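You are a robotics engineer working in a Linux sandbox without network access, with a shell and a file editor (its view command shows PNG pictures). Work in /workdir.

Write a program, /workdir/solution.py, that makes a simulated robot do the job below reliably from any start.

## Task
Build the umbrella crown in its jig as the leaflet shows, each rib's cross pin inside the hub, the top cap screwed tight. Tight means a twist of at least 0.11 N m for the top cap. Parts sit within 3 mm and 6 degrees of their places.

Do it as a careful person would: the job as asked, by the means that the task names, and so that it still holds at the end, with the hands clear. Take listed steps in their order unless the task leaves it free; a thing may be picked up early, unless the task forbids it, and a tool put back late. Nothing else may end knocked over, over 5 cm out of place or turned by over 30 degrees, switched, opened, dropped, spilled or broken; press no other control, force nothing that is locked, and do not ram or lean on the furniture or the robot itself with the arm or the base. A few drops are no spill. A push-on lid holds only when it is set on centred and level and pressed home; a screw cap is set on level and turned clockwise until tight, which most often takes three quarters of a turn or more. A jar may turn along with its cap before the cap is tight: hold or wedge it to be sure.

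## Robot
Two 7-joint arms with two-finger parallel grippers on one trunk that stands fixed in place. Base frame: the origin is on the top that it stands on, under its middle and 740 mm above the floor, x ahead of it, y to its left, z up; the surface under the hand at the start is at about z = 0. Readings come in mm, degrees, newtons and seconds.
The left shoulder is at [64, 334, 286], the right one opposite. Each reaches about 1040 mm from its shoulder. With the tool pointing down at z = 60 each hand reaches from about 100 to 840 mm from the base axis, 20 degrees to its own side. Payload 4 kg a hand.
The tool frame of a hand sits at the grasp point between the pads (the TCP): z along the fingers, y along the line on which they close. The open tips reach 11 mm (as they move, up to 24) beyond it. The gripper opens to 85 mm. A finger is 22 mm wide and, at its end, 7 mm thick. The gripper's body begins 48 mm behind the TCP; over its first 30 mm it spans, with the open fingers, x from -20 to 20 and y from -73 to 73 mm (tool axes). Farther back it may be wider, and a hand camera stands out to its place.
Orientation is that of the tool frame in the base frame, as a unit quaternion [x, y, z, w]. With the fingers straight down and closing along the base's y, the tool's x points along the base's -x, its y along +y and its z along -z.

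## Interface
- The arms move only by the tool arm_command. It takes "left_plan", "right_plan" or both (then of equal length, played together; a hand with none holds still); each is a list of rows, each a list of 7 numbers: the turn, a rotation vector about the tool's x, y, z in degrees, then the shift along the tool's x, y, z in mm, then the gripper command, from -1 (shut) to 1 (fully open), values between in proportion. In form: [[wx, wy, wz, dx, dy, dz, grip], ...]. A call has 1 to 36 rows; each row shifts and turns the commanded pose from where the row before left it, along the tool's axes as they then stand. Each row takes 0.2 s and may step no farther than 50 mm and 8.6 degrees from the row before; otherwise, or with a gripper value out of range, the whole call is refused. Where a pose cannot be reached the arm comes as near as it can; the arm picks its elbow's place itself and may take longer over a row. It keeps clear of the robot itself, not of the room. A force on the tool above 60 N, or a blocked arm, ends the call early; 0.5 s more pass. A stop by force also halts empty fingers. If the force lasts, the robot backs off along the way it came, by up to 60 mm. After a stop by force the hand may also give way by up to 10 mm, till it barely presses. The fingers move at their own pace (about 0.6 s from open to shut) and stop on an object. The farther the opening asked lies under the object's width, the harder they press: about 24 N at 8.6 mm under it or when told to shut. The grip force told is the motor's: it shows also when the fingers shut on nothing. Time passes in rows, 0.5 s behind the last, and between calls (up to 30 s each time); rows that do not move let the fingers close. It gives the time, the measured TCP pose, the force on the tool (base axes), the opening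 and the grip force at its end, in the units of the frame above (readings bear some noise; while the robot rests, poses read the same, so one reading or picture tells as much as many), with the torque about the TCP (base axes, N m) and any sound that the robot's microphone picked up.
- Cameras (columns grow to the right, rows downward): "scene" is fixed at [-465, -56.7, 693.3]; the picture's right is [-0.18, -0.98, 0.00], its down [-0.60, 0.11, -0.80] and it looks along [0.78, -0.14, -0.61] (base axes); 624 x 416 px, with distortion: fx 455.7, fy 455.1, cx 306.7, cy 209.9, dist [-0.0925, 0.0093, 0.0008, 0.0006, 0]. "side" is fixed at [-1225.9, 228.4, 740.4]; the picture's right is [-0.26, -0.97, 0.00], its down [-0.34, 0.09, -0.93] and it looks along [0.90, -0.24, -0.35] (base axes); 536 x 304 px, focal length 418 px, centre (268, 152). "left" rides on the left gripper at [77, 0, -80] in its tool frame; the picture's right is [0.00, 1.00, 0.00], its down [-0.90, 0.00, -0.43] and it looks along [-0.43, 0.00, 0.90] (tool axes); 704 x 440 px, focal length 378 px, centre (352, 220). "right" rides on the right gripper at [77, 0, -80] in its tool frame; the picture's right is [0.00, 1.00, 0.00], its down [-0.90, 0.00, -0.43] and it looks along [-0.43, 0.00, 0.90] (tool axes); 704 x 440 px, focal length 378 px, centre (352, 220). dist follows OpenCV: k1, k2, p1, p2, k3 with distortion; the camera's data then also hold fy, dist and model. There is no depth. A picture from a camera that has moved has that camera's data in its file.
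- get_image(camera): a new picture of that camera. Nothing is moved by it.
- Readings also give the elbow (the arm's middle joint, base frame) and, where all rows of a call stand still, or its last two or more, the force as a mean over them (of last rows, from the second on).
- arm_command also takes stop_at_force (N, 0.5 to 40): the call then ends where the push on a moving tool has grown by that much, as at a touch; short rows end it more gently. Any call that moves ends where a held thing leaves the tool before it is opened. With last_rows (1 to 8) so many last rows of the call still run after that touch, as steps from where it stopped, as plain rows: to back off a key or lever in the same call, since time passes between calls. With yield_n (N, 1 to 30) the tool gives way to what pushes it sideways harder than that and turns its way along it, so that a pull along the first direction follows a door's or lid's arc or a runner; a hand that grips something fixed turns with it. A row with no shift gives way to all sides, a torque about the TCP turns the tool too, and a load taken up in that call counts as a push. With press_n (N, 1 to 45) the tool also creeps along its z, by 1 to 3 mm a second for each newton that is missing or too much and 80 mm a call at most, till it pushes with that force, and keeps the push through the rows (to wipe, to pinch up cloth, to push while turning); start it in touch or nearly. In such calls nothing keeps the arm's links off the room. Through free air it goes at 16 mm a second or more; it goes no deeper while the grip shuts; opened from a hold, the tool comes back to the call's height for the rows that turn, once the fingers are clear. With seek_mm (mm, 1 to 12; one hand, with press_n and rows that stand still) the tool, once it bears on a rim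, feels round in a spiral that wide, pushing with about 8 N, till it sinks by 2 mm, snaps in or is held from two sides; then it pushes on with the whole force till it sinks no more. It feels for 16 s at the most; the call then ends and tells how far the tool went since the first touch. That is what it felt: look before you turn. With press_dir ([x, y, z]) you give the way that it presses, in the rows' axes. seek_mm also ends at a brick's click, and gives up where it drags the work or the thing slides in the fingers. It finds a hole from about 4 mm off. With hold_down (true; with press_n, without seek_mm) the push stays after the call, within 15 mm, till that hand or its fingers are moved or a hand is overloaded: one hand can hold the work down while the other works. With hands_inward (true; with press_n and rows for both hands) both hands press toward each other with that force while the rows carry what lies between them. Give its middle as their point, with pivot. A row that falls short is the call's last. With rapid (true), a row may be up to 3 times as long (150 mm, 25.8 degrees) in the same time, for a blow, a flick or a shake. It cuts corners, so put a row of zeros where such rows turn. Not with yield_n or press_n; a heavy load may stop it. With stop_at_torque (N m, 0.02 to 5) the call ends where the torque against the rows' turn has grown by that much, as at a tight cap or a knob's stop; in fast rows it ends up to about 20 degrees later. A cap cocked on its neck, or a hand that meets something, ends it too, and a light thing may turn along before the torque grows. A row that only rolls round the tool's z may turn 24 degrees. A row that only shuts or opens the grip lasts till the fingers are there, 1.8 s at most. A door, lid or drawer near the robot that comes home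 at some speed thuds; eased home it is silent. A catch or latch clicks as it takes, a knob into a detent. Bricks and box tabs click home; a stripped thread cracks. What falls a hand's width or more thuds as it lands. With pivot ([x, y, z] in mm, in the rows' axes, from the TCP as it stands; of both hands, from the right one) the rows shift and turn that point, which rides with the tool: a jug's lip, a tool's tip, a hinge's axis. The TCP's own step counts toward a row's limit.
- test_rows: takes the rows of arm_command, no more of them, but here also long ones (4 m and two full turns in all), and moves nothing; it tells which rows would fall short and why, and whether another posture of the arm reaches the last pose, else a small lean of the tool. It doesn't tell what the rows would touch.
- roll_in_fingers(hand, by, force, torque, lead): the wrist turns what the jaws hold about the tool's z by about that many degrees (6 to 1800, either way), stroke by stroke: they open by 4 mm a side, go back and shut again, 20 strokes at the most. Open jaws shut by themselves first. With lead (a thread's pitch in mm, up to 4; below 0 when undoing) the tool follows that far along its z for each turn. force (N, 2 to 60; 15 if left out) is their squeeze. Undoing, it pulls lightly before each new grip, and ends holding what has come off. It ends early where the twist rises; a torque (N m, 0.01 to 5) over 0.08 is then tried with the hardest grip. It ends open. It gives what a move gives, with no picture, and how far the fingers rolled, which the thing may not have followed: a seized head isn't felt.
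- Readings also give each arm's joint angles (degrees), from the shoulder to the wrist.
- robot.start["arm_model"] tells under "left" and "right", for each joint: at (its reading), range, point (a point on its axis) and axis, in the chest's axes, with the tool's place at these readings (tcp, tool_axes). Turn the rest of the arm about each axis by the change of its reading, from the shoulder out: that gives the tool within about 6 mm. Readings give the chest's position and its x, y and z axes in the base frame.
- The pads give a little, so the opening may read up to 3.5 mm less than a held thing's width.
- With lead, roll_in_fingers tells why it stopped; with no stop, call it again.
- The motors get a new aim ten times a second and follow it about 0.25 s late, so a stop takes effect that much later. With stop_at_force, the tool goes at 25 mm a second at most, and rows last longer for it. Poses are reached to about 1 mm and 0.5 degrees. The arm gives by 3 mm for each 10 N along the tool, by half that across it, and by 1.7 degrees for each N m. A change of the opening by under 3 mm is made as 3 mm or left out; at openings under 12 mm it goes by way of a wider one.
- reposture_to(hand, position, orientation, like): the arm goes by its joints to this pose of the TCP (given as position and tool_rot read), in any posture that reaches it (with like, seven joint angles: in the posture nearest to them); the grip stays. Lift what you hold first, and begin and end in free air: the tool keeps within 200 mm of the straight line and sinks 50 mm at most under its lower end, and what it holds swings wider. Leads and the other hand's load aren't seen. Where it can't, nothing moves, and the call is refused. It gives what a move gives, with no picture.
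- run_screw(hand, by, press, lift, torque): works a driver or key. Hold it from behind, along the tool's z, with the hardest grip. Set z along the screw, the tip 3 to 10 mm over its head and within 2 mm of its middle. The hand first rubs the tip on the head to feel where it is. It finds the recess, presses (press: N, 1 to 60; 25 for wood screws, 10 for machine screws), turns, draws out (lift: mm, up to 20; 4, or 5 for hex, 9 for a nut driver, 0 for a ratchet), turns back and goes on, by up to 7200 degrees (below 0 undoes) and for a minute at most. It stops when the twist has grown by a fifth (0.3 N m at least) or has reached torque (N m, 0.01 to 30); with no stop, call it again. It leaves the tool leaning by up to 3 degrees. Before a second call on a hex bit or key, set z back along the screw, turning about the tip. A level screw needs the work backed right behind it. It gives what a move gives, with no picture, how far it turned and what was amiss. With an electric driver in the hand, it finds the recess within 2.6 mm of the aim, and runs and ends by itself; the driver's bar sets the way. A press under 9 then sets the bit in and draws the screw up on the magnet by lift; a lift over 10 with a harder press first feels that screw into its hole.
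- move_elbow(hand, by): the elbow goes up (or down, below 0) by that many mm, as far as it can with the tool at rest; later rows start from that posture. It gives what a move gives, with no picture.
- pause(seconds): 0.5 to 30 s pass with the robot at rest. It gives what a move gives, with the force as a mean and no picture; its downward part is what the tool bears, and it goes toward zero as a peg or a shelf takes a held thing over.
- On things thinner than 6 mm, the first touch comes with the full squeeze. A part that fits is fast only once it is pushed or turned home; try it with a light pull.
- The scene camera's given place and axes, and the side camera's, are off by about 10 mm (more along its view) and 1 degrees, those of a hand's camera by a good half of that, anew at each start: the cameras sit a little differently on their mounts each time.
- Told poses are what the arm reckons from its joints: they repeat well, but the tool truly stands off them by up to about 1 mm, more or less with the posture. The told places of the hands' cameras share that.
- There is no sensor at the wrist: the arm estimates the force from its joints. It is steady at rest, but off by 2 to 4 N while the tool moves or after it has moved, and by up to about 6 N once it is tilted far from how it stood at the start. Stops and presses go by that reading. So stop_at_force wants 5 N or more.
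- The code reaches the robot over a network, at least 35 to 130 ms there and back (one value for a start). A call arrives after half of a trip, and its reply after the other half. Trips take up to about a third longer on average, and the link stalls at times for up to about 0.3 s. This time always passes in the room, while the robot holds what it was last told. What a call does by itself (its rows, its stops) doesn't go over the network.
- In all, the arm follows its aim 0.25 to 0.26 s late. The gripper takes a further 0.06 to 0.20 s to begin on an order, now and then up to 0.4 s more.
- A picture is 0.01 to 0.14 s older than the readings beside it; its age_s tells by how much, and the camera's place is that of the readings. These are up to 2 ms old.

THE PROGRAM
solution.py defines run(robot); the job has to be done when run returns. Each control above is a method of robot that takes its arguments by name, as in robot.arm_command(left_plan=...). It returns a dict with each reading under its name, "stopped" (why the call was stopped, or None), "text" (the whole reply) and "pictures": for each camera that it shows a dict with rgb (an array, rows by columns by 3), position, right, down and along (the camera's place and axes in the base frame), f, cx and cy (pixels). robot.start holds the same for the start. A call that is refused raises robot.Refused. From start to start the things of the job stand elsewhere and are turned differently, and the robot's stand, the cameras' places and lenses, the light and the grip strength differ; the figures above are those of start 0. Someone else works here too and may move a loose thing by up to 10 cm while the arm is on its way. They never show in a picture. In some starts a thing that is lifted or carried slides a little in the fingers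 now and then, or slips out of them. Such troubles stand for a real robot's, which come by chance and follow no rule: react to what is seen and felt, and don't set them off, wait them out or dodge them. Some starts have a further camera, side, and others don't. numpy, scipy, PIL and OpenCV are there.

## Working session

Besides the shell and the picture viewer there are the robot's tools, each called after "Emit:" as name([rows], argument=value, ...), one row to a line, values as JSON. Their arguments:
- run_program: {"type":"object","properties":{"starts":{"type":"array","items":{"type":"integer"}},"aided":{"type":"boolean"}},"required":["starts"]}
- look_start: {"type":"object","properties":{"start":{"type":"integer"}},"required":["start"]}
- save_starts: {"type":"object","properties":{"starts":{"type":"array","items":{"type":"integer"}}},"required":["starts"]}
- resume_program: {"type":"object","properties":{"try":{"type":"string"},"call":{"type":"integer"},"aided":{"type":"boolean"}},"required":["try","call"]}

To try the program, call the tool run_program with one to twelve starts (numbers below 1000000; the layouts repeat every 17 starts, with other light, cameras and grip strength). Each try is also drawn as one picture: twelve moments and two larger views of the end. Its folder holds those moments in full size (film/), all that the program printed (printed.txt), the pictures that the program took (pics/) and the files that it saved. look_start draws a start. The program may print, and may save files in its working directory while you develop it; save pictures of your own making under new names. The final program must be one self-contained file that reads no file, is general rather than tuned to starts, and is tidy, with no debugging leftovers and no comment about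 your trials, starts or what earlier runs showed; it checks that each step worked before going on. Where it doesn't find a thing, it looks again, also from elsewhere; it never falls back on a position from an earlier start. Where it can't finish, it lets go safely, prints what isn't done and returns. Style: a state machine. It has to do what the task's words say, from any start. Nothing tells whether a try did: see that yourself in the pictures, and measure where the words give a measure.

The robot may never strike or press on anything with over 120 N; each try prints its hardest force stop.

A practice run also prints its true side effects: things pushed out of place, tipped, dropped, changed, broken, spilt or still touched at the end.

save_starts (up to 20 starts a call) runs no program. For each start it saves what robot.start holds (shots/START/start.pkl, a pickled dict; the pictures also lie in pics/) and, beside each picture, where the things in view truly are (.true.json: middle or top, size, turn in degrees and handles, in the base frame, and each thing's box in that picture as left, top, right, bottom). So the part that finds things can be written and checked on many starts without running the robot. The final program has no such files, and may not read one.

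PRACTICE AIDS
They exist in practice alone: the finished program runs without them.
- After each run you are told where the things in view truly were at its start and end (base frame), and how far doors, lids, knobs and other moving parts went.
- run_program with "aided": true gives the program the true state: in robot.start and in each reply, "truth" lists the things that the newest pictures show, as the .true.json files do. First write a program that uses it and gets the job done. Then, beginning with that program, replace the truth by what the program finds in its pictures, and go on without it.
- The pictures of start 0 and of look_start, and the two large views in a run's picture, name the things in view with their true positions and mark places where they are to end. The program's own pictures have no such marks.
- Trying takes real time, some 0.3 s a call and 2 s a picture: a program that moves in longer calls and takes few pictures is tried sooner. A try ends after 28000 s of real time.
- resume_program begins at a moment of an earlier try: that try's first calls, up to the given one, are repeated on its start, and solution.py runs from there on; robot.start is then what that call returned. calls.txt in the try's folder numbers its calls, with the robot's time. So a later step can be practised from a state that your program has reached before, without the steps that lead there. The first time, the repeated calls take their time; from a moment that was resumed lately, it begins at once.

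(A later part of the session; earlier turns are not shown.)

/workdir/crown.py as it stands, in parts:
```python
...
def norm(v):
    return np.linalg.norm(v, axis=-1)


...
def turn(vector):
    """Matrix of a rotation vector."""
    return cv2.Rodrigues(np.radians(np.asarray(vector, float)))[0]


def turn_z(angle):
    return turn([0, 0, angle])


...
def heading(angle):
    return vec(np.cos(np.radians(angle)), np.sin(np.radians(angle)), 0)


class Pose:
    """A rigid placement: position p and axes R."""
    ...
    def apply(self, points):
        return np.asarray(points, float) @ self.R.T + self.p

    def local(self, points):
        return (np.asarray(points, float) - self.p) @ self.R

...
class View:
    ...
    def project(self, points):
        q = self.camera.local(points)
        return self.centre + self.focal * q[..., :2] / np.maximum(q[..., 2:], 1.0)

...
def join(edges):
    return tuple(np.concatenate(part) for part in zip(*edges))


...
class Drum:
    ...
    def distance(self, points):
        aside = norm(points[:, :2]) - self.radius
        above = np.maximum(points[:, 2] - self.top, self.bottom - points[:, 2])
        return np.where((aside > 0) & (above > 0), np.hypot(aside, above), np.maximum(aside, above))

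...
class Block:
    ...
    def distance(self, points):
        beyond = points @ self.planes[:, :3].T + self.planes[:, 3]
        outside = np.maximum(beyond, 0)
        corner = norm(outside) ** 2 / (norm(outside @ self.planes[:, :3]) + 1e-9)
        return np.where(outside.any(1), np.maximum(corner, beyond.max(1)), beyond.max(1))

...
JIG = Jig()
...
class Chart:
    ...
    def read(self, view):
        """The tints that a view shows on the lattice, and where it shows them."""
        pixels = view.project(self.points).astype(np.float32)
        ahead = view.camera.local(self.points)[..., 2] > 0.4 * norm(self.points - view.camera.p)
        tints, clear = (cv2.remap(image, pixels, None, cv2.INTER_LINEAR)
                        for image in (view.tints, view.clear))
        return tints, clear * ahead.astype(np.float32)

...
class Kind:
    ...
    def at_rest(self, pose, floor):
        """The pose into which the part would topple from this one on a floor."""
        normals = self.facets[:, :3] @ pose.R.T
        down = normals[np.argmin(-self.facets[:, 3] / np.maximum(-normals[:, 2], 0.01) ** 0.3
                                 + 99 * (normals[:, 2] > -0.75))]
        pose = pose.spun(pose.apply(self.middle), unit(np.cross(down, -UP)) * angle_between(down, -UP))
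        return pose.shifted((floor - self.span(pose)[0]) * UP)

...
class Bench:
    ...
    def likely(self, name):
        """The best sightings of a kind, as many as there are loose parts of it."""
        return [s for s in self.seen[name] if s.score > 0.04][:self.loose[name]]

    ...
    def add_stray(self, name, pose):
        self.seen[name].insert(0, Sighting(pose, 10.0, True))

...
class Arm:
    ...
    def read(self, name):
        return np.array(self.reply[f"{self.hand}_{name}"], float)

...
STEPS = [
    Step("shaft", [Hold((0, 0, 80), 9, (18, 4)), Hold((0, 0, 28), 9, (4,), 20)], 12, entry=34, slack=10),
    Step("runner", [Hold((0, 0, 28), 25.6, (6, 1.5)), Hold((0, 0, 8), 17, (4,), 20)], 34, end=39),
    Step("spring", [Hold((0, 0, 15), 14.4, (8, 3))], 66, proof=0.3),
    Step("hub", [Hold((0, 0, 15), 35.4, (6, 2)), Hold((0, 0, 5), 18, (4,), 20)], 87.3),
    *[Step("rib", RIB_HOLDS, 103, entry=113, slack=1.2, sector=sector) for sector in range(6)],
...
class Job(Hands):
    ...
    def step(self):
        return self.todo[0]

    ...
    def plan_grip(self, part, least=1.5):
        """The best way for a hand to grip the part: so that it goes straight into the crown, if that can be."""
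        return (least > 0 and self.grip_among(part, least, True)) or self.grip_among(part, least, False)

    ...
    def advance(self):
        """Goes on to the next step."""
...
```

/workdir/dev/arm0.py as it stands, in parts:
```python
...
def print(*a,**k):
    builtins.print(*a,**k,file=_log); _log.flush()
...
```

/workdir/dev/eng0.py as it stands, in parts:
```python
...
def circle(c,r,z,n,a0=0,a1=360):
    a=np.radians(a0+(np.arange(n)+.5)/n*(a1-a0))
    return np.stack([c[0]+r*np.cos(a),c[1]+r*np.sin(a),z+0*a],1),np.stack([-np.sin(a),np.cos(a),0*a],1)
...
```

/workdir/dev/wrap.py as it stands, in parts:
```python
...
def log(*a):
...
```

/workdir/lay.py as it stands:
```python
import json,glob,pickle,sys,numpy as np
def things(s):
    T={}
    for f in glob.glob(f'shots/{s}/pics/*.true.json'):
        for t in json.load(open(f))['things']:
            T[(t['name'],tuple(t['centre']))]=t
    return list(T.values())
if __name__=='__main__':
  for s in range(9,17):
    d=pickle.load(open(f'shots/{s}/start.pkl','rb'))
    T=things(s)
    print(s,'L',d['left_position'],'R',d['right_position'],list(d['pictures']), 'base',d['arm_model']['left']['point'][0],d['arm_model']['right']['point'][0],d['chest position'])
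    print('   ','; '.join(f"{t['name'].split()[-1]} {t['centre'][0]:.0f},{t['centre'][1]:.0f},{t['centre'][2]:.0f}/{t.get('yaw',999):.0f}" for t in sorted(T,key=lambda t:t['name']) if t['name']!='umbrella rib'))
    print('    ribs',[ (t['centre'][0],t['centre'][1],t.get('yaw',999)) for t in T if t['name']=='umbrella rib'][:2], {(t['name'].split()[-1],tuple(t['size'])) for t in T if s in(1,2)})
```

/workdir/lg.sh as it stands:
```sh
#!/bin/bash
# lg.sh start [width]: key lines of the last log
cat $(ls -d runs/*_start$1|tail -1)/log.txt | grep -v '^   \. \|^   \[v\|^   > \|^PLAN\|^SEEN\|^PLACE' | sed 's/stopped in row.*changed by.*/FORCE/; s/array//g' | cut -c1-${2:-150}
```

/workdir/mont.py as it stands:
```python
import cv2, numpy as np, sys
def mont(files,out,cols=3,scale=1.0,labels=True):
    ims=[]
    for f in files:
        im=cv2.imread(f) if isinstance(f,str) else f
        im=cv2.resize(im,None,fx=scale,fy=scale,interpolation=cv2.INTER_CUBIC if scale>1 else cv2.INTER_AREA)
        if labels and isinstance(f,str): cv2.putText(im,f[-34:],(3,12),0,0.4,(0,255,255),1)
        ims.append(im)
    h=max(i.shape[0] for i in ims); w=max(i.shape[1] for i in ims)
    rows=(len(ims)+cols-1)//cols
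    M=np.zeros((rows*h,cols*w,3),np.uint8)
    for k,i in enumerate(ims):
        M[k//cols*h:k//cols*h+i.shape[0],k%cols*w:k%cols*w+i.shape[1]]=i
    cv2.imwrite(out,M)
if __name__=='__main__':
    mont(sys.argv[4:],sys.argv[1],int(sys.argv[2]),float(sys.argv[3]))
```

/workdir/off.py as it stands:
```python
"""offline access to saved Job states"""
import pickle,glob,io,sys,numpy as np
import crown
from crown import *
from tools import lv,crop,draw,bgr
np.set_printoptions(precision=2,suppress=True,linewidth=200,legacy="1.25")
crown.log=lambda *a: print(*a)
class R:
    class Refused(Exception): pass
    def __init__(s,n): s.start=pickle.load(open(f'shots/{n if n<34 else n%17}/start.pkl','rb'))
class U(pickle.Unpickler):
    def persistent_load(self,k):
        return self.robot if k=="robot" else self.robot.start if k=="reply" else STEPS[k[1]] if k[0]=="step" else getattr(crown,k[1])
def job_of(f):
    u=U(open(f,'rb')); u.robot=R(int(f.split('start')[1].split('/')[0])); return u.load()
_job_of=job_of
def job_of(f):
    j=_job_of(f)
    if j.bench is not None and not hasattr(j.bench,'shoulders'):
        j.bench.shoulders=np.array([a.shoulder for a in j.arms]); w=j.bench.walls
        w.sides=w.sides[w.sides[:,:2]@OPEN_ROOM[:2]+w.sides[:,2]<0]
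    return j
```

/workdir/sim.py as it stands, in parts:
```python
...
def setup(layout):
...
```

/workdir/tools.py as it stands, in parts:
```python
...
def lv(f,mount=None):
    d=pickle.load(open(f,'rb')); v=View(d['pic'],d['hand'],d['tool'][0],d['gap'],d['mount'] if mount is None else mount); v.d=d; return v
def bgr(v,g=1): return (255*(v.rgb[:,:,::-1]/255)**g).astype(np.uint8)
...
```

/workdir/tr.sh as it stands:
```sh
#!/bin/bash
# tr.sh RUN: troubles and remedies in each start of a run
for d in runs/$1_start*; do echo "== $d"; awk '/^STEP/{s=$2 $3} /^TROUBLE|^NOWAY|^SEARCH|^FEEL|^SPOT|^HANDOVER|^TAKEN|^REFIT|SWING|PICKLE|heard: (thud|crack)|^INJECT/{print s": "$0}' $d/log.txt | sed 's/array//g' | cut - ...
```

```bash
cd /workdir; cp -r src src_030; ./tr.sh 030 190 | grep -v "SPOT" | awk '/^==/{n=0} {n++; if(n<=14) print}'
```

```text
== runs/030_start357
runner0: SEARCH [ 336.03 -152.15    0.  ] [([406.6, -79.6, 12.0], 0, 0.17, 0.17), ([250.8, -133.4, 21.4], 83, 0.16, 0.1), ([355.8, -243.8, 32.0], 0, 0.1, 0.11)]
runner0: SEARCH [ 456.03 -312.15    0.  ] [([389.2, -423.6, 9.4], 83, 0.32, 0.22), ([324.9, -240.0, 21.4], 83, 0.22, 0.21), ([438.3, -366.9, 9.4], 83, 0.29, 0.12), ([359.2, -261.1, 9.4], 83,
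runner0: SEARCH [ 136.03 -162.15    0.  ] [([5.7, -85.3, 0.0], 0, 0.78, 0.55)]
runner0: SEARCH [  5.68 -85.34   0.  ] [([6.2, -85.8, 0.0], 0, 0.84, 0.85)]
washer0: TROUBLE the washer is not where it was seen
washer0: SEARCH [ 137.6  -112.06    0.  ] [([149.3, -44.5, 0.0], 0, 0.92, 0.89)]
== runs/030_start358
rib0: TROUBLE the right arm stopped: stopped in row 3 (right hand): the held thing left the tool; the commanded pose is now the measured one
rib0: SEARCH [ 251.57 -114.98    0.  ] [([250.3, -113.4, 11.9], 0, 0.83, 0.8), ([250.3, -113.4, 11.9], 0, 0.83, 0.79), ([250.3, -113.4, 11.9], 0, 0.83, 0.79), ([233.3, -100.7, 11.9], 0, 0.59
rib0: TROUBLE the right arm stopped: stopped in row 3 (right hand): the held thing left the tool; the commanded pose is now the measured one
rib0: SEARCH [ 251.11 -113.74    0.  ] [([249.7, -101.4, 11.9], 0, 0.79, 0.81), ([249.7, -101.4, 11.9], 0, 0.79, 0.8), ([249.8, -101.4, 11.9], 0, 0.79, 0.8), ([249.8, -101.4, 11.9], 0, 0.79,
== runs/030_start359
rib2: TROUBLE the right arm stopped: stopped in row 3 (right hand): the held thing left the tool; the commanded pose is now the measured one
rib2: SEARCH [ 423.68 -361.16    0.  ] [([420.4, -364.5, 11.9], 0, 0.79, 0.77), ([420.4, -364.5, 11.9], 0, 0.78, 0.77), ([420.4, -364.5, 11.9], 0, 0.79, 0.77), ([269.8, -480.2, 104.7], 40, 0
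== runs/030_start360
runner0: SEARCH [229.6  155.17   0.  ] [([363.2, 199.7, 32.0], 0, 0.26, 0.41)]
runner0: SEARCH [229.6  -44.83   0.  ] [([280.5, -92.4, 9.4], 83, 0.19, 0.38), ([167.4, 64.4, 9.4], 83, 0.22, 0.21), ([372.5, -146.5, 9.4], 83, 0.26, 0.16)]
runner0: SEARCH [209.6  355.17   0.  ] [([176.8, 487.1, 0.0], 0, 0.89, 0.52), ([360.3, 205.4, 34.9], 21, 0.36, 0.48)]
runner0: SEARCH [176.79 487.11   0.  ] [([177.2, 486.0, 0.0], 0, 0.87, 0.85)]
== runs/030_start361
rib3: TROUBLE the right arm stopped: stopped in row 3 (right hand): the held thing left the tool; the commanded pose is now the measured one
rib3: SEARCH [ 295.42 -142.71    0.  ] [([293.1, -140.3, 11.9], 0, 0.82, 0.79), ([293.1, -140.3, 11.9], 0, 0.82, 0.79), ([293.1, -140.3, 11.9], 0, 0.82, 0.79), ([265.8, -302.5, 143.1], 0, 0.
washer0:    . l t540.3 aim [337.27 364.44 160.  ] y-165 t12 err [-71.97 102.56   0.8 ] F[-0.3 -1.6 -0.1] g0.0 q[-36  14  -1 124  -1  55  -6] stopped (left hand): the held thing left the tool
washer0:    SWING FAILED [337.27 364.44 160.  ] [ -9.  17.   0. 119.  -2.  56.  -5.] stopped (left hand): the held thing left the tool; the commanded pose is now the measured one
washer0: TROUBLE the left arm stopped: stopped (left hand): the held thing left the tool; the commanded pose is now the measured one
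washer0: SEARCH [266.98 469.66   0.  ] [([259.3, 472.7, 0.0], 0, 0.92, 0.9)]
== runs/030_start362
rib0:    . l t269.1 aim [325.4  131.42 161.6 ] y-150 t0 err [-72.   -79.12   0.1 ] F[ 0.  -0.2  0.1] g0.0 q[ 58  16   4 119  -2  46 -83] stopped in row 4 (left hand): the held thing left the
rib0: TROUBLE the left arm stopped: stopped in row 4 (left hand): the held thing left the tool; the commanded pose is now the measured one
rib0: SEARCH [263.75  58.06   0.  ] [([246.8, -26.6, 3.2], 90, 0.62, 0.85), ([247.0, -25.9, 5.3], 89, 0.59, 0.85), ([246.8, -26.8, 2.3], 89, 0.58, 0.83), ([240.2, -21.0, 19.2], 88, 0.42, 0.7
rib0: SEARCH [246.64 -29.56   0.  ] [([246.7, -26.0, 3.2], 90, 0.61, 0.86), ([246.7, -26.0, 3.2], 90, 0.61, 0.85), ([207.4, -151.0, 114.1], 35, 0.28, 0.37), ([203.9, -169.2, 96.3], 17, 0.21,
rib0: HANDOVER [264.91 -63.58 203.38] [ 29.  27.   0. 121. -69.  58.  12.] [ 291.69 -100.3   178.74] [  16.   28.   30.  119.  -49.   86. -163.]
rib0: TAKEN 3.5 [ 2.4 -0.8  0.1]
rib0: TROUBLE the right arm stopped: stopped in row 6 (right hand): the held thing left the tool; the commanded pose is now the measured one
rib0: SEARCH [325.23 101.53   0.  ] [([355.7, -8.8, 11.0], 90, 0.55, 0.82), ([358.6, -10.0, 15.2], 90, 0.41, 0.79), ([380.9, -11.9, 38.9], 40, 0.21, 0.45), ([368.3, 16.1, 77.0], 57, 0.25, 0.
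rib0: SEARCH [357.77  -6.64   0.  ] [([356.8, -9.3, 12.1], 90, 0.63, 0.87), ([356.9, -9.4, 12.4], 90, 0.62, 0.87), ([382.6, -25.8, 61.2], 89, 0.2, 0.35), ([390.5, -28.6, 49.1], 56, 0.14, 0.3
rib1: HANDOVER [310.64 -77.99 160.34] [ 28.  37.   0. 114. -70.  57.  15.] [282.75 -98.11 186.43] [ -6.  24.   0. 119. -43.  76.   2.]
rib1: TAKEN 3.5 [ 0.  -2.5  0.8]
washer0: TROUBLE the fingers missed the washer
washer0: SEARCH [257.92 230.74   0.  ] [([256.9, 228.5, 0.0], 0, 0.88, 0.89)]
== runs/030_start363
== runs/030_start364
runner0: SEARCH [280.08 105.02   0.  ] [([425.4, 193.7, 26.0], 54, 0.45, 0.26), ([233.1, 188.4, 32.0], 0, 0.11, 0.14), ([374.8, 96.9, 32.0], 0, 0.14, 0.1), ([240.5, 22.9, 44.0], 0, 0.12, 0.1
runner0: SEARCH [400.08 265.02   0.  ] [([298.4, 215.6, 9.4], 83, 0.36, 0.17), ([444.3, 205.5, 32.0], 0, 0.29, 0.21)]
runner0: SEARCH [160.08 265.02   0.  ] [([280.2, 182.4, 9.4], 83, 0.26, 0.31), ([276.4, 191.9, 38.4], 87, 0.34, 0.09), ([218.6, 200.6, 21.4], 83, 0.28, 0.09)]
runner0: SEARCH [370.08 -74.98   0.  ] [([383.5, 67.8, 9.4], 83, 0.46, 0.26), ([239.2, 38.1, 9.4], 83, 0.37, 0.32), ([246.4, -203.7, 32.0], 0, 0.31, 0.18), ([365.0, 48.3, 114.1], 84, 0.18, 0
runner0: SEARCH [100.08  15.02   0.  ] [([207.7, 43.3, 9.4], 83, 0.27, 0.4), ([241.2, 157.6, 74.6], 44, 0.24, 0.31), ([227.6, 7.0, 9.4], 83, 0.35, 0.1), ([216.6, 158.0, 67.0], 41, 0.17, 0.18
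runner0: SEARCH [-29.92 175.02   0.  ] [([-138.4, 45.3, 41.5], 55, 0.45, 0.44), ([-93.5, 15.4, 20.6], 86, 0.27, 0.44)]
runner0: SEARCH [280.08 435.02   0.  ] []
runner0: SEARCH [ 110.08 -184.98    0.  ] [([167.3, -192.4, 32.0], 0, 0.4, 0.29), ([9.9, -351.8, 37.1], 90, 0.47, 0.19), ([254.9, -217.8, 9.4], 83, 0.29, 0.27), ([211.5, -205.8, 32.0], 0, 0.
runner0: SEARCH [ 300.08 -264.98    0.  ] [([256.5, -202.3, 9.4], 83, 0.32, 0.36), ([187.7, -213.4, 9.4], 83, 0.39, 0.21), ([166.0, -192.1, 32.0], 0, 0.3, 0.23)]
runner0: SEARCH [ 530.08 -194.98    0.  ] [([698.6, -347.7, 57.8], 58, 0.23, 0.51), ([699.1, -321.7, 57.2], 58, 0.28, 0.41), ([679.7, -223.1, 53.5], 41, 0.17, 0.51), ([691.8, -242.9, 29.2], 
runner0: SEARCH [490.08 445.02   0.  ] []
runner0: SEARCH [ -9.92 395.02   0.  ] []
runner0: SEARCH [660.08 325.02   0.  ] [([693.6, 478.4, 9.4], 83, 0.29, 0.5), ([810.7, 476.9, 32.0], 0, 0.14, 0.48), ([821.4, 198.1, 33.0], 84, 0.21, 0.37), ([818.6, 217.0, 0.0], 0, 0.05, 0.
== runs/030_start365
hub0:    . r t300.5 aim [164.78  36.74 169.7 ] y-16 t0 err [-0.58 -0.04  0.4 ] F[ 0.8 -1.  -4. ] g0.0 q[ 75  19   2 111  -1  50  92] stopped (right hand): the held thing left the tool; the c
hub0:    SWING FAILED [164.78  36.74 169.7 ] [ 74.  20.   0. 111.  -0.  50.  91.] stopped (right hand): the held thing left the tool; the commanded pose is now the measured one
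hub0: TROUBLE the right arm stopped: stopped (right hand): the held thing left the tool; the commanded pose is now the measured one
hub0: SEARCH [164.46  36.57   0.  ] [([182.2, 44.8, 7.4], 56, 0.52, 0.89)]
hub0: TROUBLE the fingers missed the hub
hub0:    . r t364.2 aim [168.64  71.57 210.  ] y117 t0 err [ 0.06 -0.57 -0.5 ] F[ 1.   0.7 -2.6] g85.3 q[  75   20    1  100    0   60 -137]  heard: thud
hub0: SEARCH [182.24  44.83   0.  ] [([295.3, 19.8, 0.0], 0, 0.57, 0.88)]
hub0: SEARCH [295.33  19.82   0.  ] [([294.8, 20.0, 0.0], 0, 0.64, 0.91)]
plate0:    . l t660.7 aim [193.3  583.79 160.  ] y-45 t0 err [-0.4  -0.19 -0.1 ] F[ 1.  -2.   0.8] g0.0 q[-60  10   3 127  -1  43 -72] stopped in row 3 (left hand): the held thing left the t
plate0: TROUBLE the left arm stopped: stopped in row 3 (left hand): the held thing left the tool; the commanded pose is now the measured one
plate0: SEARCH [193.56 583.5    0.  ] [([193.2, 584.2, 0.0], 0, 0.77, 0.93)]
== runs/030_start368
spring0: FEEL centre 1 [-0.15  0.71 34.8 ] None
== runs/030_start370
spring0: FEEL centre 1 [ 0.09  0.03 34.9 ] None
rib2: TROUBLE the left arm stopped: stopped in row 6 (left hand): the held thing left the tool; the commanded pose is now the measured one
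rib2: SEARCH [275.76 119.56   0.  ] [([277.8, 75.9, 11.9], 0, 0.8, 0.76), ([277.8, 75.9, 11.9], 0, 0.8, 0.75), ([277.9, 75.8, 11.9], 0, 0.79, 0.76), ([116.5, 123.7, 146.0], 4, 0.21, 0.53), (
rib4: TROUBLE the left arm stopped: stopped in row 3 (left hand): the held thing left the tool; the commanded pose is now the measured one
rib4: SEARCH [ 280.24 -185.68    0.  ] [([278.6, -186.6, 11.9], 0, 0.84, 0.82), ([278.6, -186.6, 11.9], 0, 0.84, 0.82), ([278.6, -186.6, 11.9], 0, 0.84, 0.82), ([254.4, -337.8, 133.2], 90, 0
rib5: SEARCH [330.11 105.1    0.  ] [([324.9, 88.2, 67.8], 90, 0.26, 0.28), ([324.0, 88.2, 67.8], 90, 0.26, 0.21), ([331.7, 68.8, 57.8], 56, 0.18, 0.06), ([295.0, 54.6, 67.8], 90, 0.16, 0.05
rib5: SEARCH [210.11 265.1    0.  ] [([62.2, 122.5, 115.0], 33, 0.22, 0.43), ([105.5, 164.3, 152.5], 31, 0.12, 0.46), ([95.1, 128.3, 132.0], 38, 0.23, 0.32), ([98.1, 134.4, 134.2], 38, 0.23,
rib5: SEARCH [170.11 -14.9    0.  ] [([11.4, -146.2, 104.8], 47, 0.26, 0.47), ([41.3, -154.4, 116.6], 87, 0.24, 0.41), ([20.3, -146.3, 103.9], 43, 0.21, 0.43), ([35.2, -143.4, 114.4], 90, 0.
rib5: SEARCH [420.11 -74.9    0.  ] [([305.2, 6.3, 53.2], 89, 0.31, 0.2), ([296.9, 35.9, 38.9], 40, 0.27, 0.19), ([294.9, 38.4, 38.9], 40, 0.23, 0.18), ([332.7, 72.0, 67.8], 90, 0.2, 0.18), 
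rib5: SEARCH [460.11 265.1    0.  ] [([624.3, 341.3, 120.8], 90, 0.35, 0.64), ([604.7, 359.4, 132.3], 90, 0.34, 0.63), ([605.5, 363.4, 131.7], 90, 0.3, 0.65), ([619.3, 346.8, 123.6], 89, 0.2
rib5: SEARCH [621.31 341.21   0.  ] [([732.7, 496.5, 61.1], 56, 0.11, 0.41), ([761.0, 423.9, 3.2], 90, 0.06, 0.38), ([781.6, 450.0, 3.2], 90, 0.01, 0.38), ([779.4, 464.7, 15.2], 90, 0.0, 0.3
rib5: SEARCH [ 40.11 145.1    0.  ] [([-73.0, 4.7, 138.6], 90, 0.26, 0.65), ([-76.0, -13.4, 3.2], 90, 0.22, 0.32), ([-114.3, -10.6, 15.2], 90, 0.23, 0.24), ([-81.7, -5.1, 15.2], 90, 0.15, 0.
rib5: SEARCH [-75.21   2.63   0.  ] [([-107.9, -153.6, 17.1], 26, 0.47, 0.29), ([-44.6, -91.2, 108.0], 34, 0.41, 0.35), ([-105.3, -155.3, 11.9], 0, 0.45, 0.3), ([-57.2, -96.0, 139.1], 90, 0.
== runs/030_start371
rib0: FEEL centre 1 [-0.74 -0.32  3.39] None
```

```bash
cd /workdir && ./lg.sh 370 210 | awk '/STEP rib 2/{p=1} p' | grep -v "^INHAND\|^HELD\|^NEAR\|^REFIND" | head -24; grep -A14 -m1 "SEARCH \[275.76" runs/030_start370/log.txt | cut -c1-170; ls runs/030_start370/*.pkl | grep -v /v | sed 's/.*\///' | tr '\n' ' ' | cut -c900-2000
```

```text
STEP rib 2
GRIP 3.6 [-0.02  0.14 -0.24]
TROUBLE the left arm stopped: stopped in row 6 (left hand): the held thing left the tool; the commanded pose is now the measured one
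STEP rib 2
CHECK rib [-0.01 -0.66  0.  ] -0.1 0.1 925
SEARCH [275.76 119.56   0.  ] [([277.8, 75.9, 11.9], 0, 0.8, 0.76), ([277.8, 75.9, 11.9], 0, 0.8, 0.75), ([277.9, 75.8, 11.9], 0, 0.79, 0.76), ([116.5, 123.7, 146.0], 4, 0.21, 0.53), ([328.3, 87.5, 67.8], 90, 0
STEP rib 2
GRIP 3.6 [-0.03 -0.37  0.16]
SEAT rib [ 0.25 -0.34 -0.25] FORCE
CHECK rib [ 0.37 -0.09  0.  ] -0.3 0.91 220
STEP rib 3
GRIP 3.6 [ 0.43 -0.67  0.66]
SEAT rib [-0.25  0.03 -0.  ] FORCE
CHECK rib [ 0.13 -0.15  0.  ] 0.4 0.86 234
STEP rib 4
GRIP 3.6 [-0.08 -0.48 -0.04]
TROUBLE the left arm stopped: stopped in row 3 (left hand): the held thing left the tool; the commanded pose is now the measured one
STEP rib 4
SEARCH [ 280.24 -185.68    0.  ] [([278.6, -186.6, 11.9], 0, 0.84, 0.82), ([278.6, -186.6, 11.9], 0, 0.84, 0.82), ([278.6, -186.6, 11.9], 0, 0.84, 0.82), ([254.4, -337.8, 133.2], 90, 0.22, 0.33), ([263.9, -335.
STEP rib 4
GRIP 3.6 [ 0.22 -0.25 -0.24]
SEAT rib [-0.16  0.24 -0.28] FORCE
CHECK rib [ 0.21 -0.1   0.  ] 0.3 0.83 222
STEP rib 5
SEARCH [275.76 119.56   0.  ] [([277.8, 75.9, 11.9], 0, 0.8, 0.76), ([277.8, 75.9, 11.9], 0, 0.8, 0.75), ([277.9, 75.8, 11.9], 0, 0.79, 0.76), ([116.5, 123.7, 146.0], 4, 
   > choose call 203
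STEP rib 2
PLAN True None
PLAN False None
PLAN True ('left', array([ 273.3 , -217.09,   35.34]), 8, 0, 14.7, 5, array([ 69.,  46.,   0.,  69.,  -0.,  64., 103.]))
   > approach call 203
   . l t419.2 aim [ 273.3  -217.09  160.  ] y8 t0 err [1.1  0.29 0.1 ] F[ 0.2 -0.7  0.6] g85.2 q[ 68  45   0  67   0  68 103]  
   . l t421.2 aim [ 273.3  -217.09  131.9 ] y8 t0 err [-0.4   0.09 -0.4 ] F[ 0.5 -0.1  1.3] g14.4 q[ 68  46   0  70   0  64 103]  
   [v052] left [ 272.9 -217.   131.5]
REFIND [([285.1, -215.1, 12.0], 8.1, 1.19), ([275.5, -155.6, 12.0], 10.8, 0.51), ([280.4, -185.4, 12.0], 9.2, 0.49)]
   > descend call 206
PLAN True ('left', array([ 273.17, -216.79,   35.34]), 8, 0, 14.7, 4, array([ 69.,  46.,   0.,  70.,  -0.,  64., 103.]))
   . l t423.8 aim [ 273.17 -216.79   61.9 ] y8 t0 err [-0.17 -0.21  0.1 ] F[0.8 0.2 0.8] g14.4 q[ 69  51   0  74  -1  55 104]  
   [v053] left [ 273. -217.   62.]
ch.pkl s0156_choose.pkl s0159_descend.pkl s0161_grasp.pkl s0165_carry.pkl s0165_route.pkl s0169_seat.pkl s0172_release.pkl s0175_advance.pkl s0175_approach.pkl s0175_choose.pkl s0178_descend.pkl s0180_grasp.pkl s0184_carry.pkl s0184_route.pkl s0188_seat.pkl s0189_recover.pkl s0191_choose.pkl s0191_search.pkl s0203_approach.pkl s0203_choose.pkl s0206_descend.pkl s0208_grasp.pkl s0212_carry.pkl s0212_route.pkl s0216_seat.pkl s0219_release.pkl s0222_advance.pkl s0222_approach.pkl s0222_choose.pkl s0225_descend.pkl s0227_grasp.pkl s0231_carry.pkl s0231_route.pkl s0235_seat.pkl s0238_release.pkl s0241_advance.pkl s0241_approach.pkl s0241_choose.pkl s0244_descend.pkl s0246_grasp.pkl s0250_carry.pkl s0250_route.pkl s0251_recover.pkl s0253_choose.pkl s0253_search.pkl s0266_approach.pkl s0266_choose.pkl s0269_descend.pkl s0271_grasp.pkl s0275_carry.pkl s0275_route.pkl s0279_seat.pkl s0282_release.pkl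 s0285_advance.pkl s0285_choose.pkl s0285_search.pkl s0297_search.pkl s0309_search.pkl s0321_search.pkl s0333_search.pkl s0345_search.pkl s0358_search.pkl s0370_search.pkl s0385_search.pkl s0398_se
```

```bash
cd /workdir && ./lg.sh 364 130 | grep -v "^INHAND\|^HELD\|^NEAR\|^REFIND\|^ROLL\|^GRIP\|^SEAT\|^CHECK" | cut -c1-110 | sed -n '14,70p'; grep SEEN runs/030_start364/log.txt | cut -c1-900; cat tools.py | grep "^def"
```

```text
SEARCH [ 530.08 -194.98    0.  ] [([698.6, -347.7, 57.8], 58, 0.23, 0.51), ([699.1, -321.7, 57.2], 58, 0.28, 0
SEARCH [490.08 445.02   0.  ] []
SEARCH [ -9.92 395.02   0.  ] []
SEARCH [660.08 325.02   0.  ] [([693.6, 478.4, 9.4], 83, 0.29, 0.5), ([810.7, 476.9, 32.0], 0, 0.14, 0.48), ([
SEARCH [120.08 565.02   0.  ] [([46.8, 453.8, 0.0], 0, 0.8, 0.72), ([32.3, 427.4, 16.3], 65, 0.42, 0.51), ([76
SEARCH [ 46.75 453.85   0.  ] []
SEARCH [-179.92  -84.98    0.  ] []
SEARCH [370.08 615.02   0.  ] [([456.5, 758.5, 32.0], 0, 0.2, 0.13)]
SEARCH [ 460.08 -394.98    0.  ] [([615.2, -492.8, 9.4], 83, 0.26, 0.59), ([331.5, -490.8, 9.4], 83, 0.25, 0.5
SEARCH [ 190.08 -434.98    0.  ] [([202.4, -503.3, 0.0], 0, 0.15, 0.52), ([224.8, -504.1, 0.0], 0, 0.14, 0.52)
SEARCH [660.08 555.02   0.  ] [([709.7, 705.9, 47.4], 61, 0.61, 0.45), ([689.3, 410.4, 9.4], 83, 0.14, 0.55), 
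SEARCH [695.67 705.89   0.  ] [([693.0, 548.4, 9.4], 83, 0.33, 0.5), ([684.9, 863.6, 36.0], 71, 0.36, 0.45), (
SEARCH [-69.92 635.02   0.  ] [([38.6, 710.3, 9.4], 83, 0.25, 0.47)]
SEARCH [210.08 745.02   0.  ] [([69.3, 738.3, 9.4], 83, 0.23, 0.51), ([252.8, 831.7, 26.6], 78, 0.4, 0.31), ([
SEARCH [ 800.08 -284.98    0.  ] []
SEARCH [540.08 725.02   0.  ] [([682.1, 732.6, 28.7], 61, 0.29, 0.6), ([684.3, 763.6, 24.8], 61, 0.27, 0.61), 
SEARCH [ 100.08 -614.98    0.  ] []
SEARCH [120.08 925.02   0.  ] [([131.4, 1040.6, 36.2], 88, 0.55, 0.55), ([201.8, 1074.6, 9.4], 83, 0.46, 0.53)
SEARCH [ 147.44 1040.55    0.  ] [([227.1, 1200.3, 42.5], 40, 0.55, 0.54), ([131.6, 1046.3, 9.4], 83, 0.5, 0.5
SEARCH [ 226.42 1190.03    0.  ] [([166.7, 1183.6, 23.3], 88, 0.64, 0.44), ([132.4, 1050.6, 9.4], 83, 0.51, 0.
SEARCH [ 150.69 1183.35    0.  ] []
SEARCH [510.08 925.02   0.  ] [([494.6, 1081.3, 32.0], 0, 0.31, 0.62), ([425.0, 1081.8, 32.0], 0, 0.28, 0.63),
SEARCH [ 494.59 1081.32    0.  ] [([489.5, 984.7, 9.4], 83, 0.55, 0.61), ([358.2, 1052.6, 28.4], 86, 0.51, 0.5
STEP runner 0
TROUBLE there is no room to grip the runner
STEP runner 0
SEARCH [440.08 985.02   0.  ] [([479.8, 961.2, 14.2], 75, 0.5, 0.58), ([284.1, 1040.5, 9.4], 83, 0.37, 0.6), (
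STEP runner 0
SEARCH [600.08 855.02   0.  ] [([500.2, 1003.8, 32.0], 0, 0.33, 0.64), ([523.5, 946.7, 9.4], 83, 0.19, 0.56), 
SEARCH [280.08 105.02   0.  ] [([422.2, 194.1, 30.5], 54, 0.47, 0.27), ([382.3, 78.5, 9.4], 83, 0.19, 0.12), (
SEARCH [220.08 985.02   0.  ] [([150.5, 1034.9, 33.4], 44, 0.35, 0.68), ([166.8, 1066.0, 9.4], 83, 0.37, 0.6),
SEARCH [ 151.78 1046.03    0.  ] [([131.6, 1046.4, 9.4], 83, 0.52, 0.6), ([131.4, 1111.2, 9.4], 83, 0.49, 0.58
STEP runner 0
SEARCH [450.08 715.02   0.  ] [([452.3, 735.4, 9.4], 83, 0.25, 0.14), ([457.5, 804.1, 32.0], 0, 0.21, 0.17), (
SEARCH [250.08 745.02   0.  ] [([255.5, 769.5, 32.0], 0, 0.27, 0.27), ([255.5, 802.7, 32.0], 0, 0.25, 0.25)]
SEARCH [650.08 655.02   0.  ] [([686.8, 810.8, 33.4], 70, 0.35, 0.46), ([693.3, 507.5, 9.4], 83, 0.23, 0.58), 
SEARCH [320.08 555.02   0.  ] []
SEARCH [520.08 495.02   0.  ] [([683.2, 660.1, 31.5], 44, 0.27, 0.58), ([666.6, 597.5, 39.3], 59, 0.26, 0.57),
SEARCH [ 60.08 675.02   0.  ] [([67.4, 717.0, 32.0], 0, 0.18, 0.53)]
SEARCH [130.08 485.02   0.  ] [([46.8, 454.0, 0.0], 0, 0.87, 0.7)]
SEARCH [ 46.76 454.02   0.  ] []
SEARCH [660.08 345.02   0.  ] [([689.8, 490.6, 23.1], 68, 0.51, 0.47), ([808.9, 206.8, 9.4], 83, 0.46, 0.33), 
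WAY None
WAY [([   7.,  -15.,    0.,  112.,    0.,   83., -142.]), ([ -9., -15.,   0., 112.,   0.,  83., 130.]), ([ -9.
SEARCH [704.58 490.43   0.  ] [([702.1, 631.5, 9.4], 83, 0.25, 0.5), ([862.2, 651.3, 9.4], 83, 0.26, 0.46), ([
SEARCH [410.08 325.02   0.  ] [([266.2, 182.2, 27.9], 55, 0.38, 0.39), ([298.9, 222.7, 24.7], 61, 0.36, 0.32),
SEARCH [-69.92 515.02   0.  ] [([47.7, 454.2, 0.0], 0, 0.8, 0.8)]
STEP runner 0
SPOT (([334.08, 396.1 ,  48.3 ]), 24, ([-14.,  28.,   0., 110.,  -0.,  66.,  -1.]), 0)
DOWN [-0.08  0.   -0.  ] FORCE
STEP runner 0
STEP spring 0
STEP hub 0
STEP rib 0
STEP rib 1
STEP rib 2
STEP rib 3
SEEN (array([485.08,  70.02,   0.  ]), 0.0) {'stand': [([335.0, 317.0], 0.68)], 'shaft': [([335.0, 317.0], 0.68)], 'runner': [], 'spring': [([440.0, 197.0], 1.05), ([488.0, 193.0], 0.07)], 'hub': [([487.0, 337.0], 0.49)], 'rib': [([231.0, -109.0], 0.56), ([224.0, -137.0], 0.47), ([246.0, -52.0], 0.38), ([240.0, -80.0], 0.26), ([212.0, -169.0], 0.21), ([223.0, -76.0], 0.12)], 'plate': [([325.0, 226.0], 0.85)], 'washer': [([126.0, 204.0], 2.02)], 'cap': [([145.0, 76.0], 0.61), ([26.0, 447.0], 0.11)]}
def lv(f,mount=None):
def bgr(v,g=1): return (255*(v.rgb[:,:,::-1]/255)**g).astype(np.uint8)
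def lastrun(s): return sorted(glob.glob(f'runs/*_start{s}'))[-1]
def lo(f,mount,gap=85):
def crop(v,X,half=70,s=3,g=0.7,marks=()):
def draw(v,shape,pose,half=60,s=3,g=0.7,screen=None,at=None):
def pfit(views,make,q0,starts,free,names,reaches=(4,3,2,1.5,1.5),spread=(3,3,0,0,0,0),own=False):
def rect(v,pose,hx,hy,s=16,g=0.8,tick=2):
def survey_sets():
def runviews(run):
def recal(run,hand='left'):
def rv(run,f):
def truth_of(run,name):
def part_views(name,runs,states=('approach','grasp')):
def drops(run):
```

```bash
cd /workdir && cat > disc.py <<'EOF'
"""how many parts dropped on the disc can be got at: disc.py STEPINDEX,.. N"""
from sim import *
def at_step(L,k):
    j=setup(L)
    for s in STEPS[:k]:
        j.bench.loose[s.name]-=1; j.bench.seen[s.name]=j.bench.likely(s.name); j.advance()
    j.bench.shaft_waits=k==0
    for a in j.arms: a.jig=j.bench.jig
    return j
def sample(j,rng):
    kind=j.step.kind
    while True:
        p=j.bench.jig.p+100*np.sqrt(rng.uniform())*heading(rng.uniform(0,360))
        if kind.name=='rib': R=turn([90*(rng.uniform()<0.4),0,0])
        elif kind.name=='shaft': R=turn([0,90,0])@turn_z(30)
        else:
            lie={'runner':0.6,'spring':0.8,'hub':0.4,'plate':0.0,'washer':0.0,'cap':0.1}[kind.name]
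            R=turn([0,80,0]) if rng.uniform()<lie else turn([180*(rng.uniform()<0.35),0,0])
        R=turn_z(rng.uniform(0,360))@R
        pose=kind.at_rest(Pose(p-R@kind.middle,R),12)
        pts=pose.apply(kind.bulk.points)
        if JIG.distance(j.bench.jig.local(pts)).min()>0.3: return pose
if __name__=='__main__':
    for k in map(int,sys.argv[1].split(',')):
        rng=np.random.default_rng(k); out=[]; t=time.time()
        for i in range(int(sys.argv[2])):
            j=at_step((13,5,14,0,11)[i%5],k); j.bench.shaft_waits=False; pose=sample(j,rng); j.bench.add_stray(j.step.name,pose)
            r=norm((pose.apply(j.step.kind.middle)-j.bench.jig.p)[:2])
            plan=j.plan_grip(pose) ; tag='+'
            if not plan: plan=j.plan_grip(pose,-3); tag='t' if plan else '-'
            out.append((round(r),tag))
        print(k,STEPS[k].name,sum(t!='-' for _,t in out),'/',len(out),round(time.time()-t),'s',' '.join(f'{r}{t}' for r,t in sorted(out)),flush=True)
EOF
export OMP_NUM_THREADS=1 OPENBLAS_NUM_THREADS=1; (timeout 560 python3 disc.py 4,7,9,0,1 20 > v/dA.txt 2>&1 &) ; timeout 560 python3 disc.py 2,3,10,11,12 20 2>&1 | tail -30; cat v/dA.txt
```

```text
2 spring 18 / 20 43 s 32t 38t 41t 46t 46t 51+ 54+ 62+ 68+ 70t 71+ 71t 77t 78+ 80t 81- 82t 83- 85t 96t
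3 hub 19 / 20 32 s 34t 38t 44+ 46+ 52t 55+ 55+ 61+ 66t 69+ 70+ 73+ 73t 74+ 74- 76+ 81+ 81+ 86+ 96+
10 plate 6 / 20 272 s 37- 39- 39- 42- 44- 48- 48- 52- 53- 57- 62- 65- 65t 66- 66- 83+ 91t 92+ 97t 98+
11 washer 7 / 20 153 s 36- 38- 38- 40- 44- 49- 50- 51- 56- 61- 68- 68t 77- 77t 84- 85+ 89+ 90+ 95t 96t
4 rib 12 / 20 64 s 25- 30- 31- 55+ 59+ 60t 61- 66+ 70+ 71+ 71- 78t 83t 84+ 89t 91- 93+ 94- 94- 97+
7 rib 7 / 20 103 s 24- 39- 42- 44t 50- 58- 60+ 64- 66- 68- 71- 72- 78+ 79+ 80t 82- 90- 93- 98+ 98t
9 rib 3 / 20 67 s 36- 44- 46- 49- 52- 53- 58- 61- 69- 71- 75- 75- 77- 80- 81- 86+ 88+ 88t 89- 93-
0 shaft 16 / 20 22 s 26+ 32+ 42+ 49+ 55+ 58t 60t 64+ 64+ 64- 66+ 70- 77+ 77t 78t 87+ 90- 93+ 96- 98t
1 runner 20 / 20 21 s 25+ 27+ 38+ 44t 46+ 53+ 56+ 56+ 56t 61+ 61t 63t 69t 72+ 74t 88+ 89t 90+ 92t 93+
```

```bash
cd /workdir && cat > slips.py <<'EOF'
import glob,re,numpy as np,sys
n=0
for d in sorted(glob.glob(f'runs/{sys.argv[1]}_start*')):
    try: L=open(d+'/log.txt').read().split('\n')
    except: continue
    n+=1; jig=None; state=step=None; want=False
    for i,l in enumerate(L):
        if l.startswith('CAL'): jig=np.array(re.findall(r'\[([^\]]*)\]',l)[1].split(),float)[:2]
        if l.startswith('   > '): state=l.split()[1]
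        if l.startswith('STEP'): step=l[5:]
        m=re.match(r'   \. \w t\S+ aim \[([^\]]*)\].*err \[([^\]]*)\].*left the tool',l)
        if m and jig is not None:
            p=np.array(m[1].split(),float)+np.array(m[2].split(),float); want=True
            print('\n'+d[5:],step,state,'r',round(np.linalg.norm(p[:2]-jig)),'z',round(p[2]),end=' -> ')
        m=re.match(r'SEARCH \[[^\]]*\] \[\(\[([^\]]*)\], (\d+), ([\d.]+), ([\d.]+)',l)
        if m and want and float(m[3])+float(m[4])>1.2:
            q=np.array(m[1].split(','),float); print('r',round(np.linalg.norm(q[:2]-jig)),'z',q[2],'tilt',m[2],'moved',round(np.linalg.norm((q-p)[:2])),end=''); want=False
print('\n',n,'runs')
EOF
python3 slips.py '0[23][0-9]' | grep -v "^02[0-5]"; python3 slips.py '01[78]'
```

```text
026_start0 rib 1 carry r 304 z 160 -> r 301 z 11.9 tilt 0 moved 9
026_start8 washer 0 carry r 273 z 165 -> r 306 z 0.0 tilt 0 moved 43
027_start354 plate 0 set_down r 340 z 360 -> r 376 z 9.0 tilt 0 moved 122
027_start355 rib 1 carry r 253 z 157 -> r 250 z 11.9 tilt 0 moved 11
030_start358 rib 0 carry r 216 z 158 -> r 220 z 11.9 tilt 0 moved 10
030_start358 rib 0 carry r 214 z 160 -> r 208 z 11.9 tilt 0 moved 10
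030_start359 rib 2 carry r 228 z 161 -> r 229 z 11.9 tilt 0 moved 8
030_start361 rib 3 carry r 246 z 160 -> r 248 z 11.9 tilt 0 moved 10
030_start361 washer 0 set_down r 368 z 161 -> r 375 z 0.0 tilt 0 moved 8
030_start362 rib 0 seat r 59 z 162 -> r 136 z 3.2 tilt 90 moved 79
030_start362 rib 0 seat r 36 z 163 -> r 136 z 11.0 tilt 90 moved 112
030_start365 hub 0 carry r 165 z 170 -> r 147 z 7.4 tilt 56 moved 20
030_start365 plate 0 carry r 437 z 160 -> r 438 z 0.0 tilt 0 moved 1
030_start370 rib 2 seat r 45 z 161 -> r 60 z 11.9 tilt 0 moved 38
030_start370 rib 4 carry r 299 z 157 -> r 296 z 11.9 tilt 0 moved 10
 41 runs

017_start15 runner None None r 53 z 220 -> 
018_start12 rib 4 carry r 288 z 186 -> 
018_start23 spring 0 carry r 43 z 199 -> 
 7 runs
```

```bash
cd /workdir && awk '/STEP hub/{p=1} /STEP rib/{p=0} p' runs/030_start365/log.txt | grep -v "^   \[v\|^   >" | sed 's/array//g' | cut -c1-190 | awk '/SEARCH/{c++} c>=1' | head -22
```

```text
SEARCH [164.46  36.57   0.  ] [([182.2, 44.8, 7.4], 56, 0.52, 0.89)]
STEP hub 0
PLAN False ('right', ([184.15,  42.27,  33.27]), 127, 36, 34, 99, ([ 26.,  20.,   0., 124., -45.,  54., -45.]))
   . r t342.9 aim [246.67 -41.13 176.73] y127 t36 err [-0.17  0.23 -0.23] F[-2.6 -2.8 -0.9] g85.3 q[ 24  20  -2 124 -45  53 -46]  
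   . r t344.3 aim [246.67 -41.13 176.73] y127 t36 err [-0.27  0.13 -0.33] F[-2.6 -2.9 -0.8] g33.6 q[ 24  20  -2 124 -45  53 -46]  
REFIND []
PLAN False ('right', ([184.15,  42.27,  33.27]), 127, 36, 34, 97, ([ 26.,  20.,   0., 124., -45.,  54., -45.]))
   . r t347.6 aim [199.74  21.48  69.03] y127 t36 err [-0.24  0.52 -0.03] F[ 0.  -3.1 -2.2] g33.6 q[ 31  37 -12 130 -70  30 -26]  
   . r t348.4 aim [194.45  28.54  56.89] y127 t36 err [-0.45 -0.34 -0.29] F[-1.8 -2.9 -1.7] g33.6 q[ 31  40 -14 130 -74  28 -23]  
   . r t350.4 aim [184.15  42.27  33.27] y127 t36 err [ 0.45 -0.07  0.73] F[ 0.7 -2.3  1.8] g34.9 q[ 32  44 -17 130 -84  24 -14]  
   . r t351.6 aim [184.15  42.27  33.27] y127 t36 err [0.25 0.23 0.63] F[-1.1 -4.3  0.8] g34.9 q[ 32  44 -17 130 -84  24 -14]  
GRIP 34.9 [0.25 0.23 0.63]
   . r t353.1 aim [184.15  42.27  33.27] y127 t36 err [-0.25  0.13 -0.57] F[-3.5 -2.2 -1.5] g35.3 q[ 32  45 -17 130 -84  24 -14]  
   . r t356.1 aim [246.67 -41.13 176.73] y127 t36 err [ 0.23 -0.27  0.37] F[-2.3 -3.7 -4.2] g35.3 q[ 24  20  -2 124 -45  54 -46]  
TROUBLE the fingers missed the hub
   . r t357.4 aim [246.67 -41.13 176.73] y127 t36 err [-0.07  0.03  0.07] F[-2.4 -3.8 -4. ] g35.3 q[ 24  20  -2 124 -45  54 -46]  
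STEP hub 0
   . r t362.8 aim [168.64  71.57 210.  ] y117 t0 err [-0.04 -0.27 -0.6 ] F[ 2.7 -0.1 -1.8] g35.3 q[  75   20    1  101    0   59 -138]  
   . r t364.2 aim [168.64  71.57 210.  ] y117 t0 err [ 0.06 -0.57 -0.5 ] F[ 1.   0.7 -2.6] g85.3 q[  75   20    1  100    0   60 -137]  heard: thud
   . r t369.6 aim [155.49  31.23 210.  ] y-153 t0 err [ 0.01 -0.23 -0.1 ] F[ 0.9  1.  -3.3] g85.3 q[ 72  15  -4 108   1  57 -50]  
   . r t370.6 aim [155.49  31.23 210.  ] y-153 t0 err [-0.09 -0.13 -0.2 ] F[ 0.8  1.  -3.3] g85.3 q[ 72  15  -4 108   1  57 -50]  
   . r t376.4 aim [195.83  18.09 210.  ] y-63 t0 err [-0.03  0.01  0.4 ] F[ 0.8 -0.6 -3.3] g85.3 q[ 68  15   0 108   0  57  48]  
```

```bash
cd /workdir && python3 - <<'EOF'
from off import *
import re
L=open('runs/030_start363/log.txt').read().split('\n')
vs=[L[i+1].split()[0][1:-1] for i,l in enumerate(L) if l.startswith('GRIP')]
v=lv(f'runs/030_start363/{vs[5]}.pkl'); print(v.gap)
im=bgr(v,0.6).copy()
im=cv2.resize(im[170:440,200:500],None,fx=3,fy=3,interpolation=cv2.INTER_CUBIC)
for z in (24,14,4,-6,-16):
  for y in (0,9,19,29):
    p=(v.project(v.tool.apply([[11,y,z]]))[0]-[200,170]+0.5)*3
    cv2.circle(im,tuple(int(x) for x in p),3,(0,0,255),-1)
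cv2.imwrite('v/f.png',im)
EOF
```

```text
3.5
```

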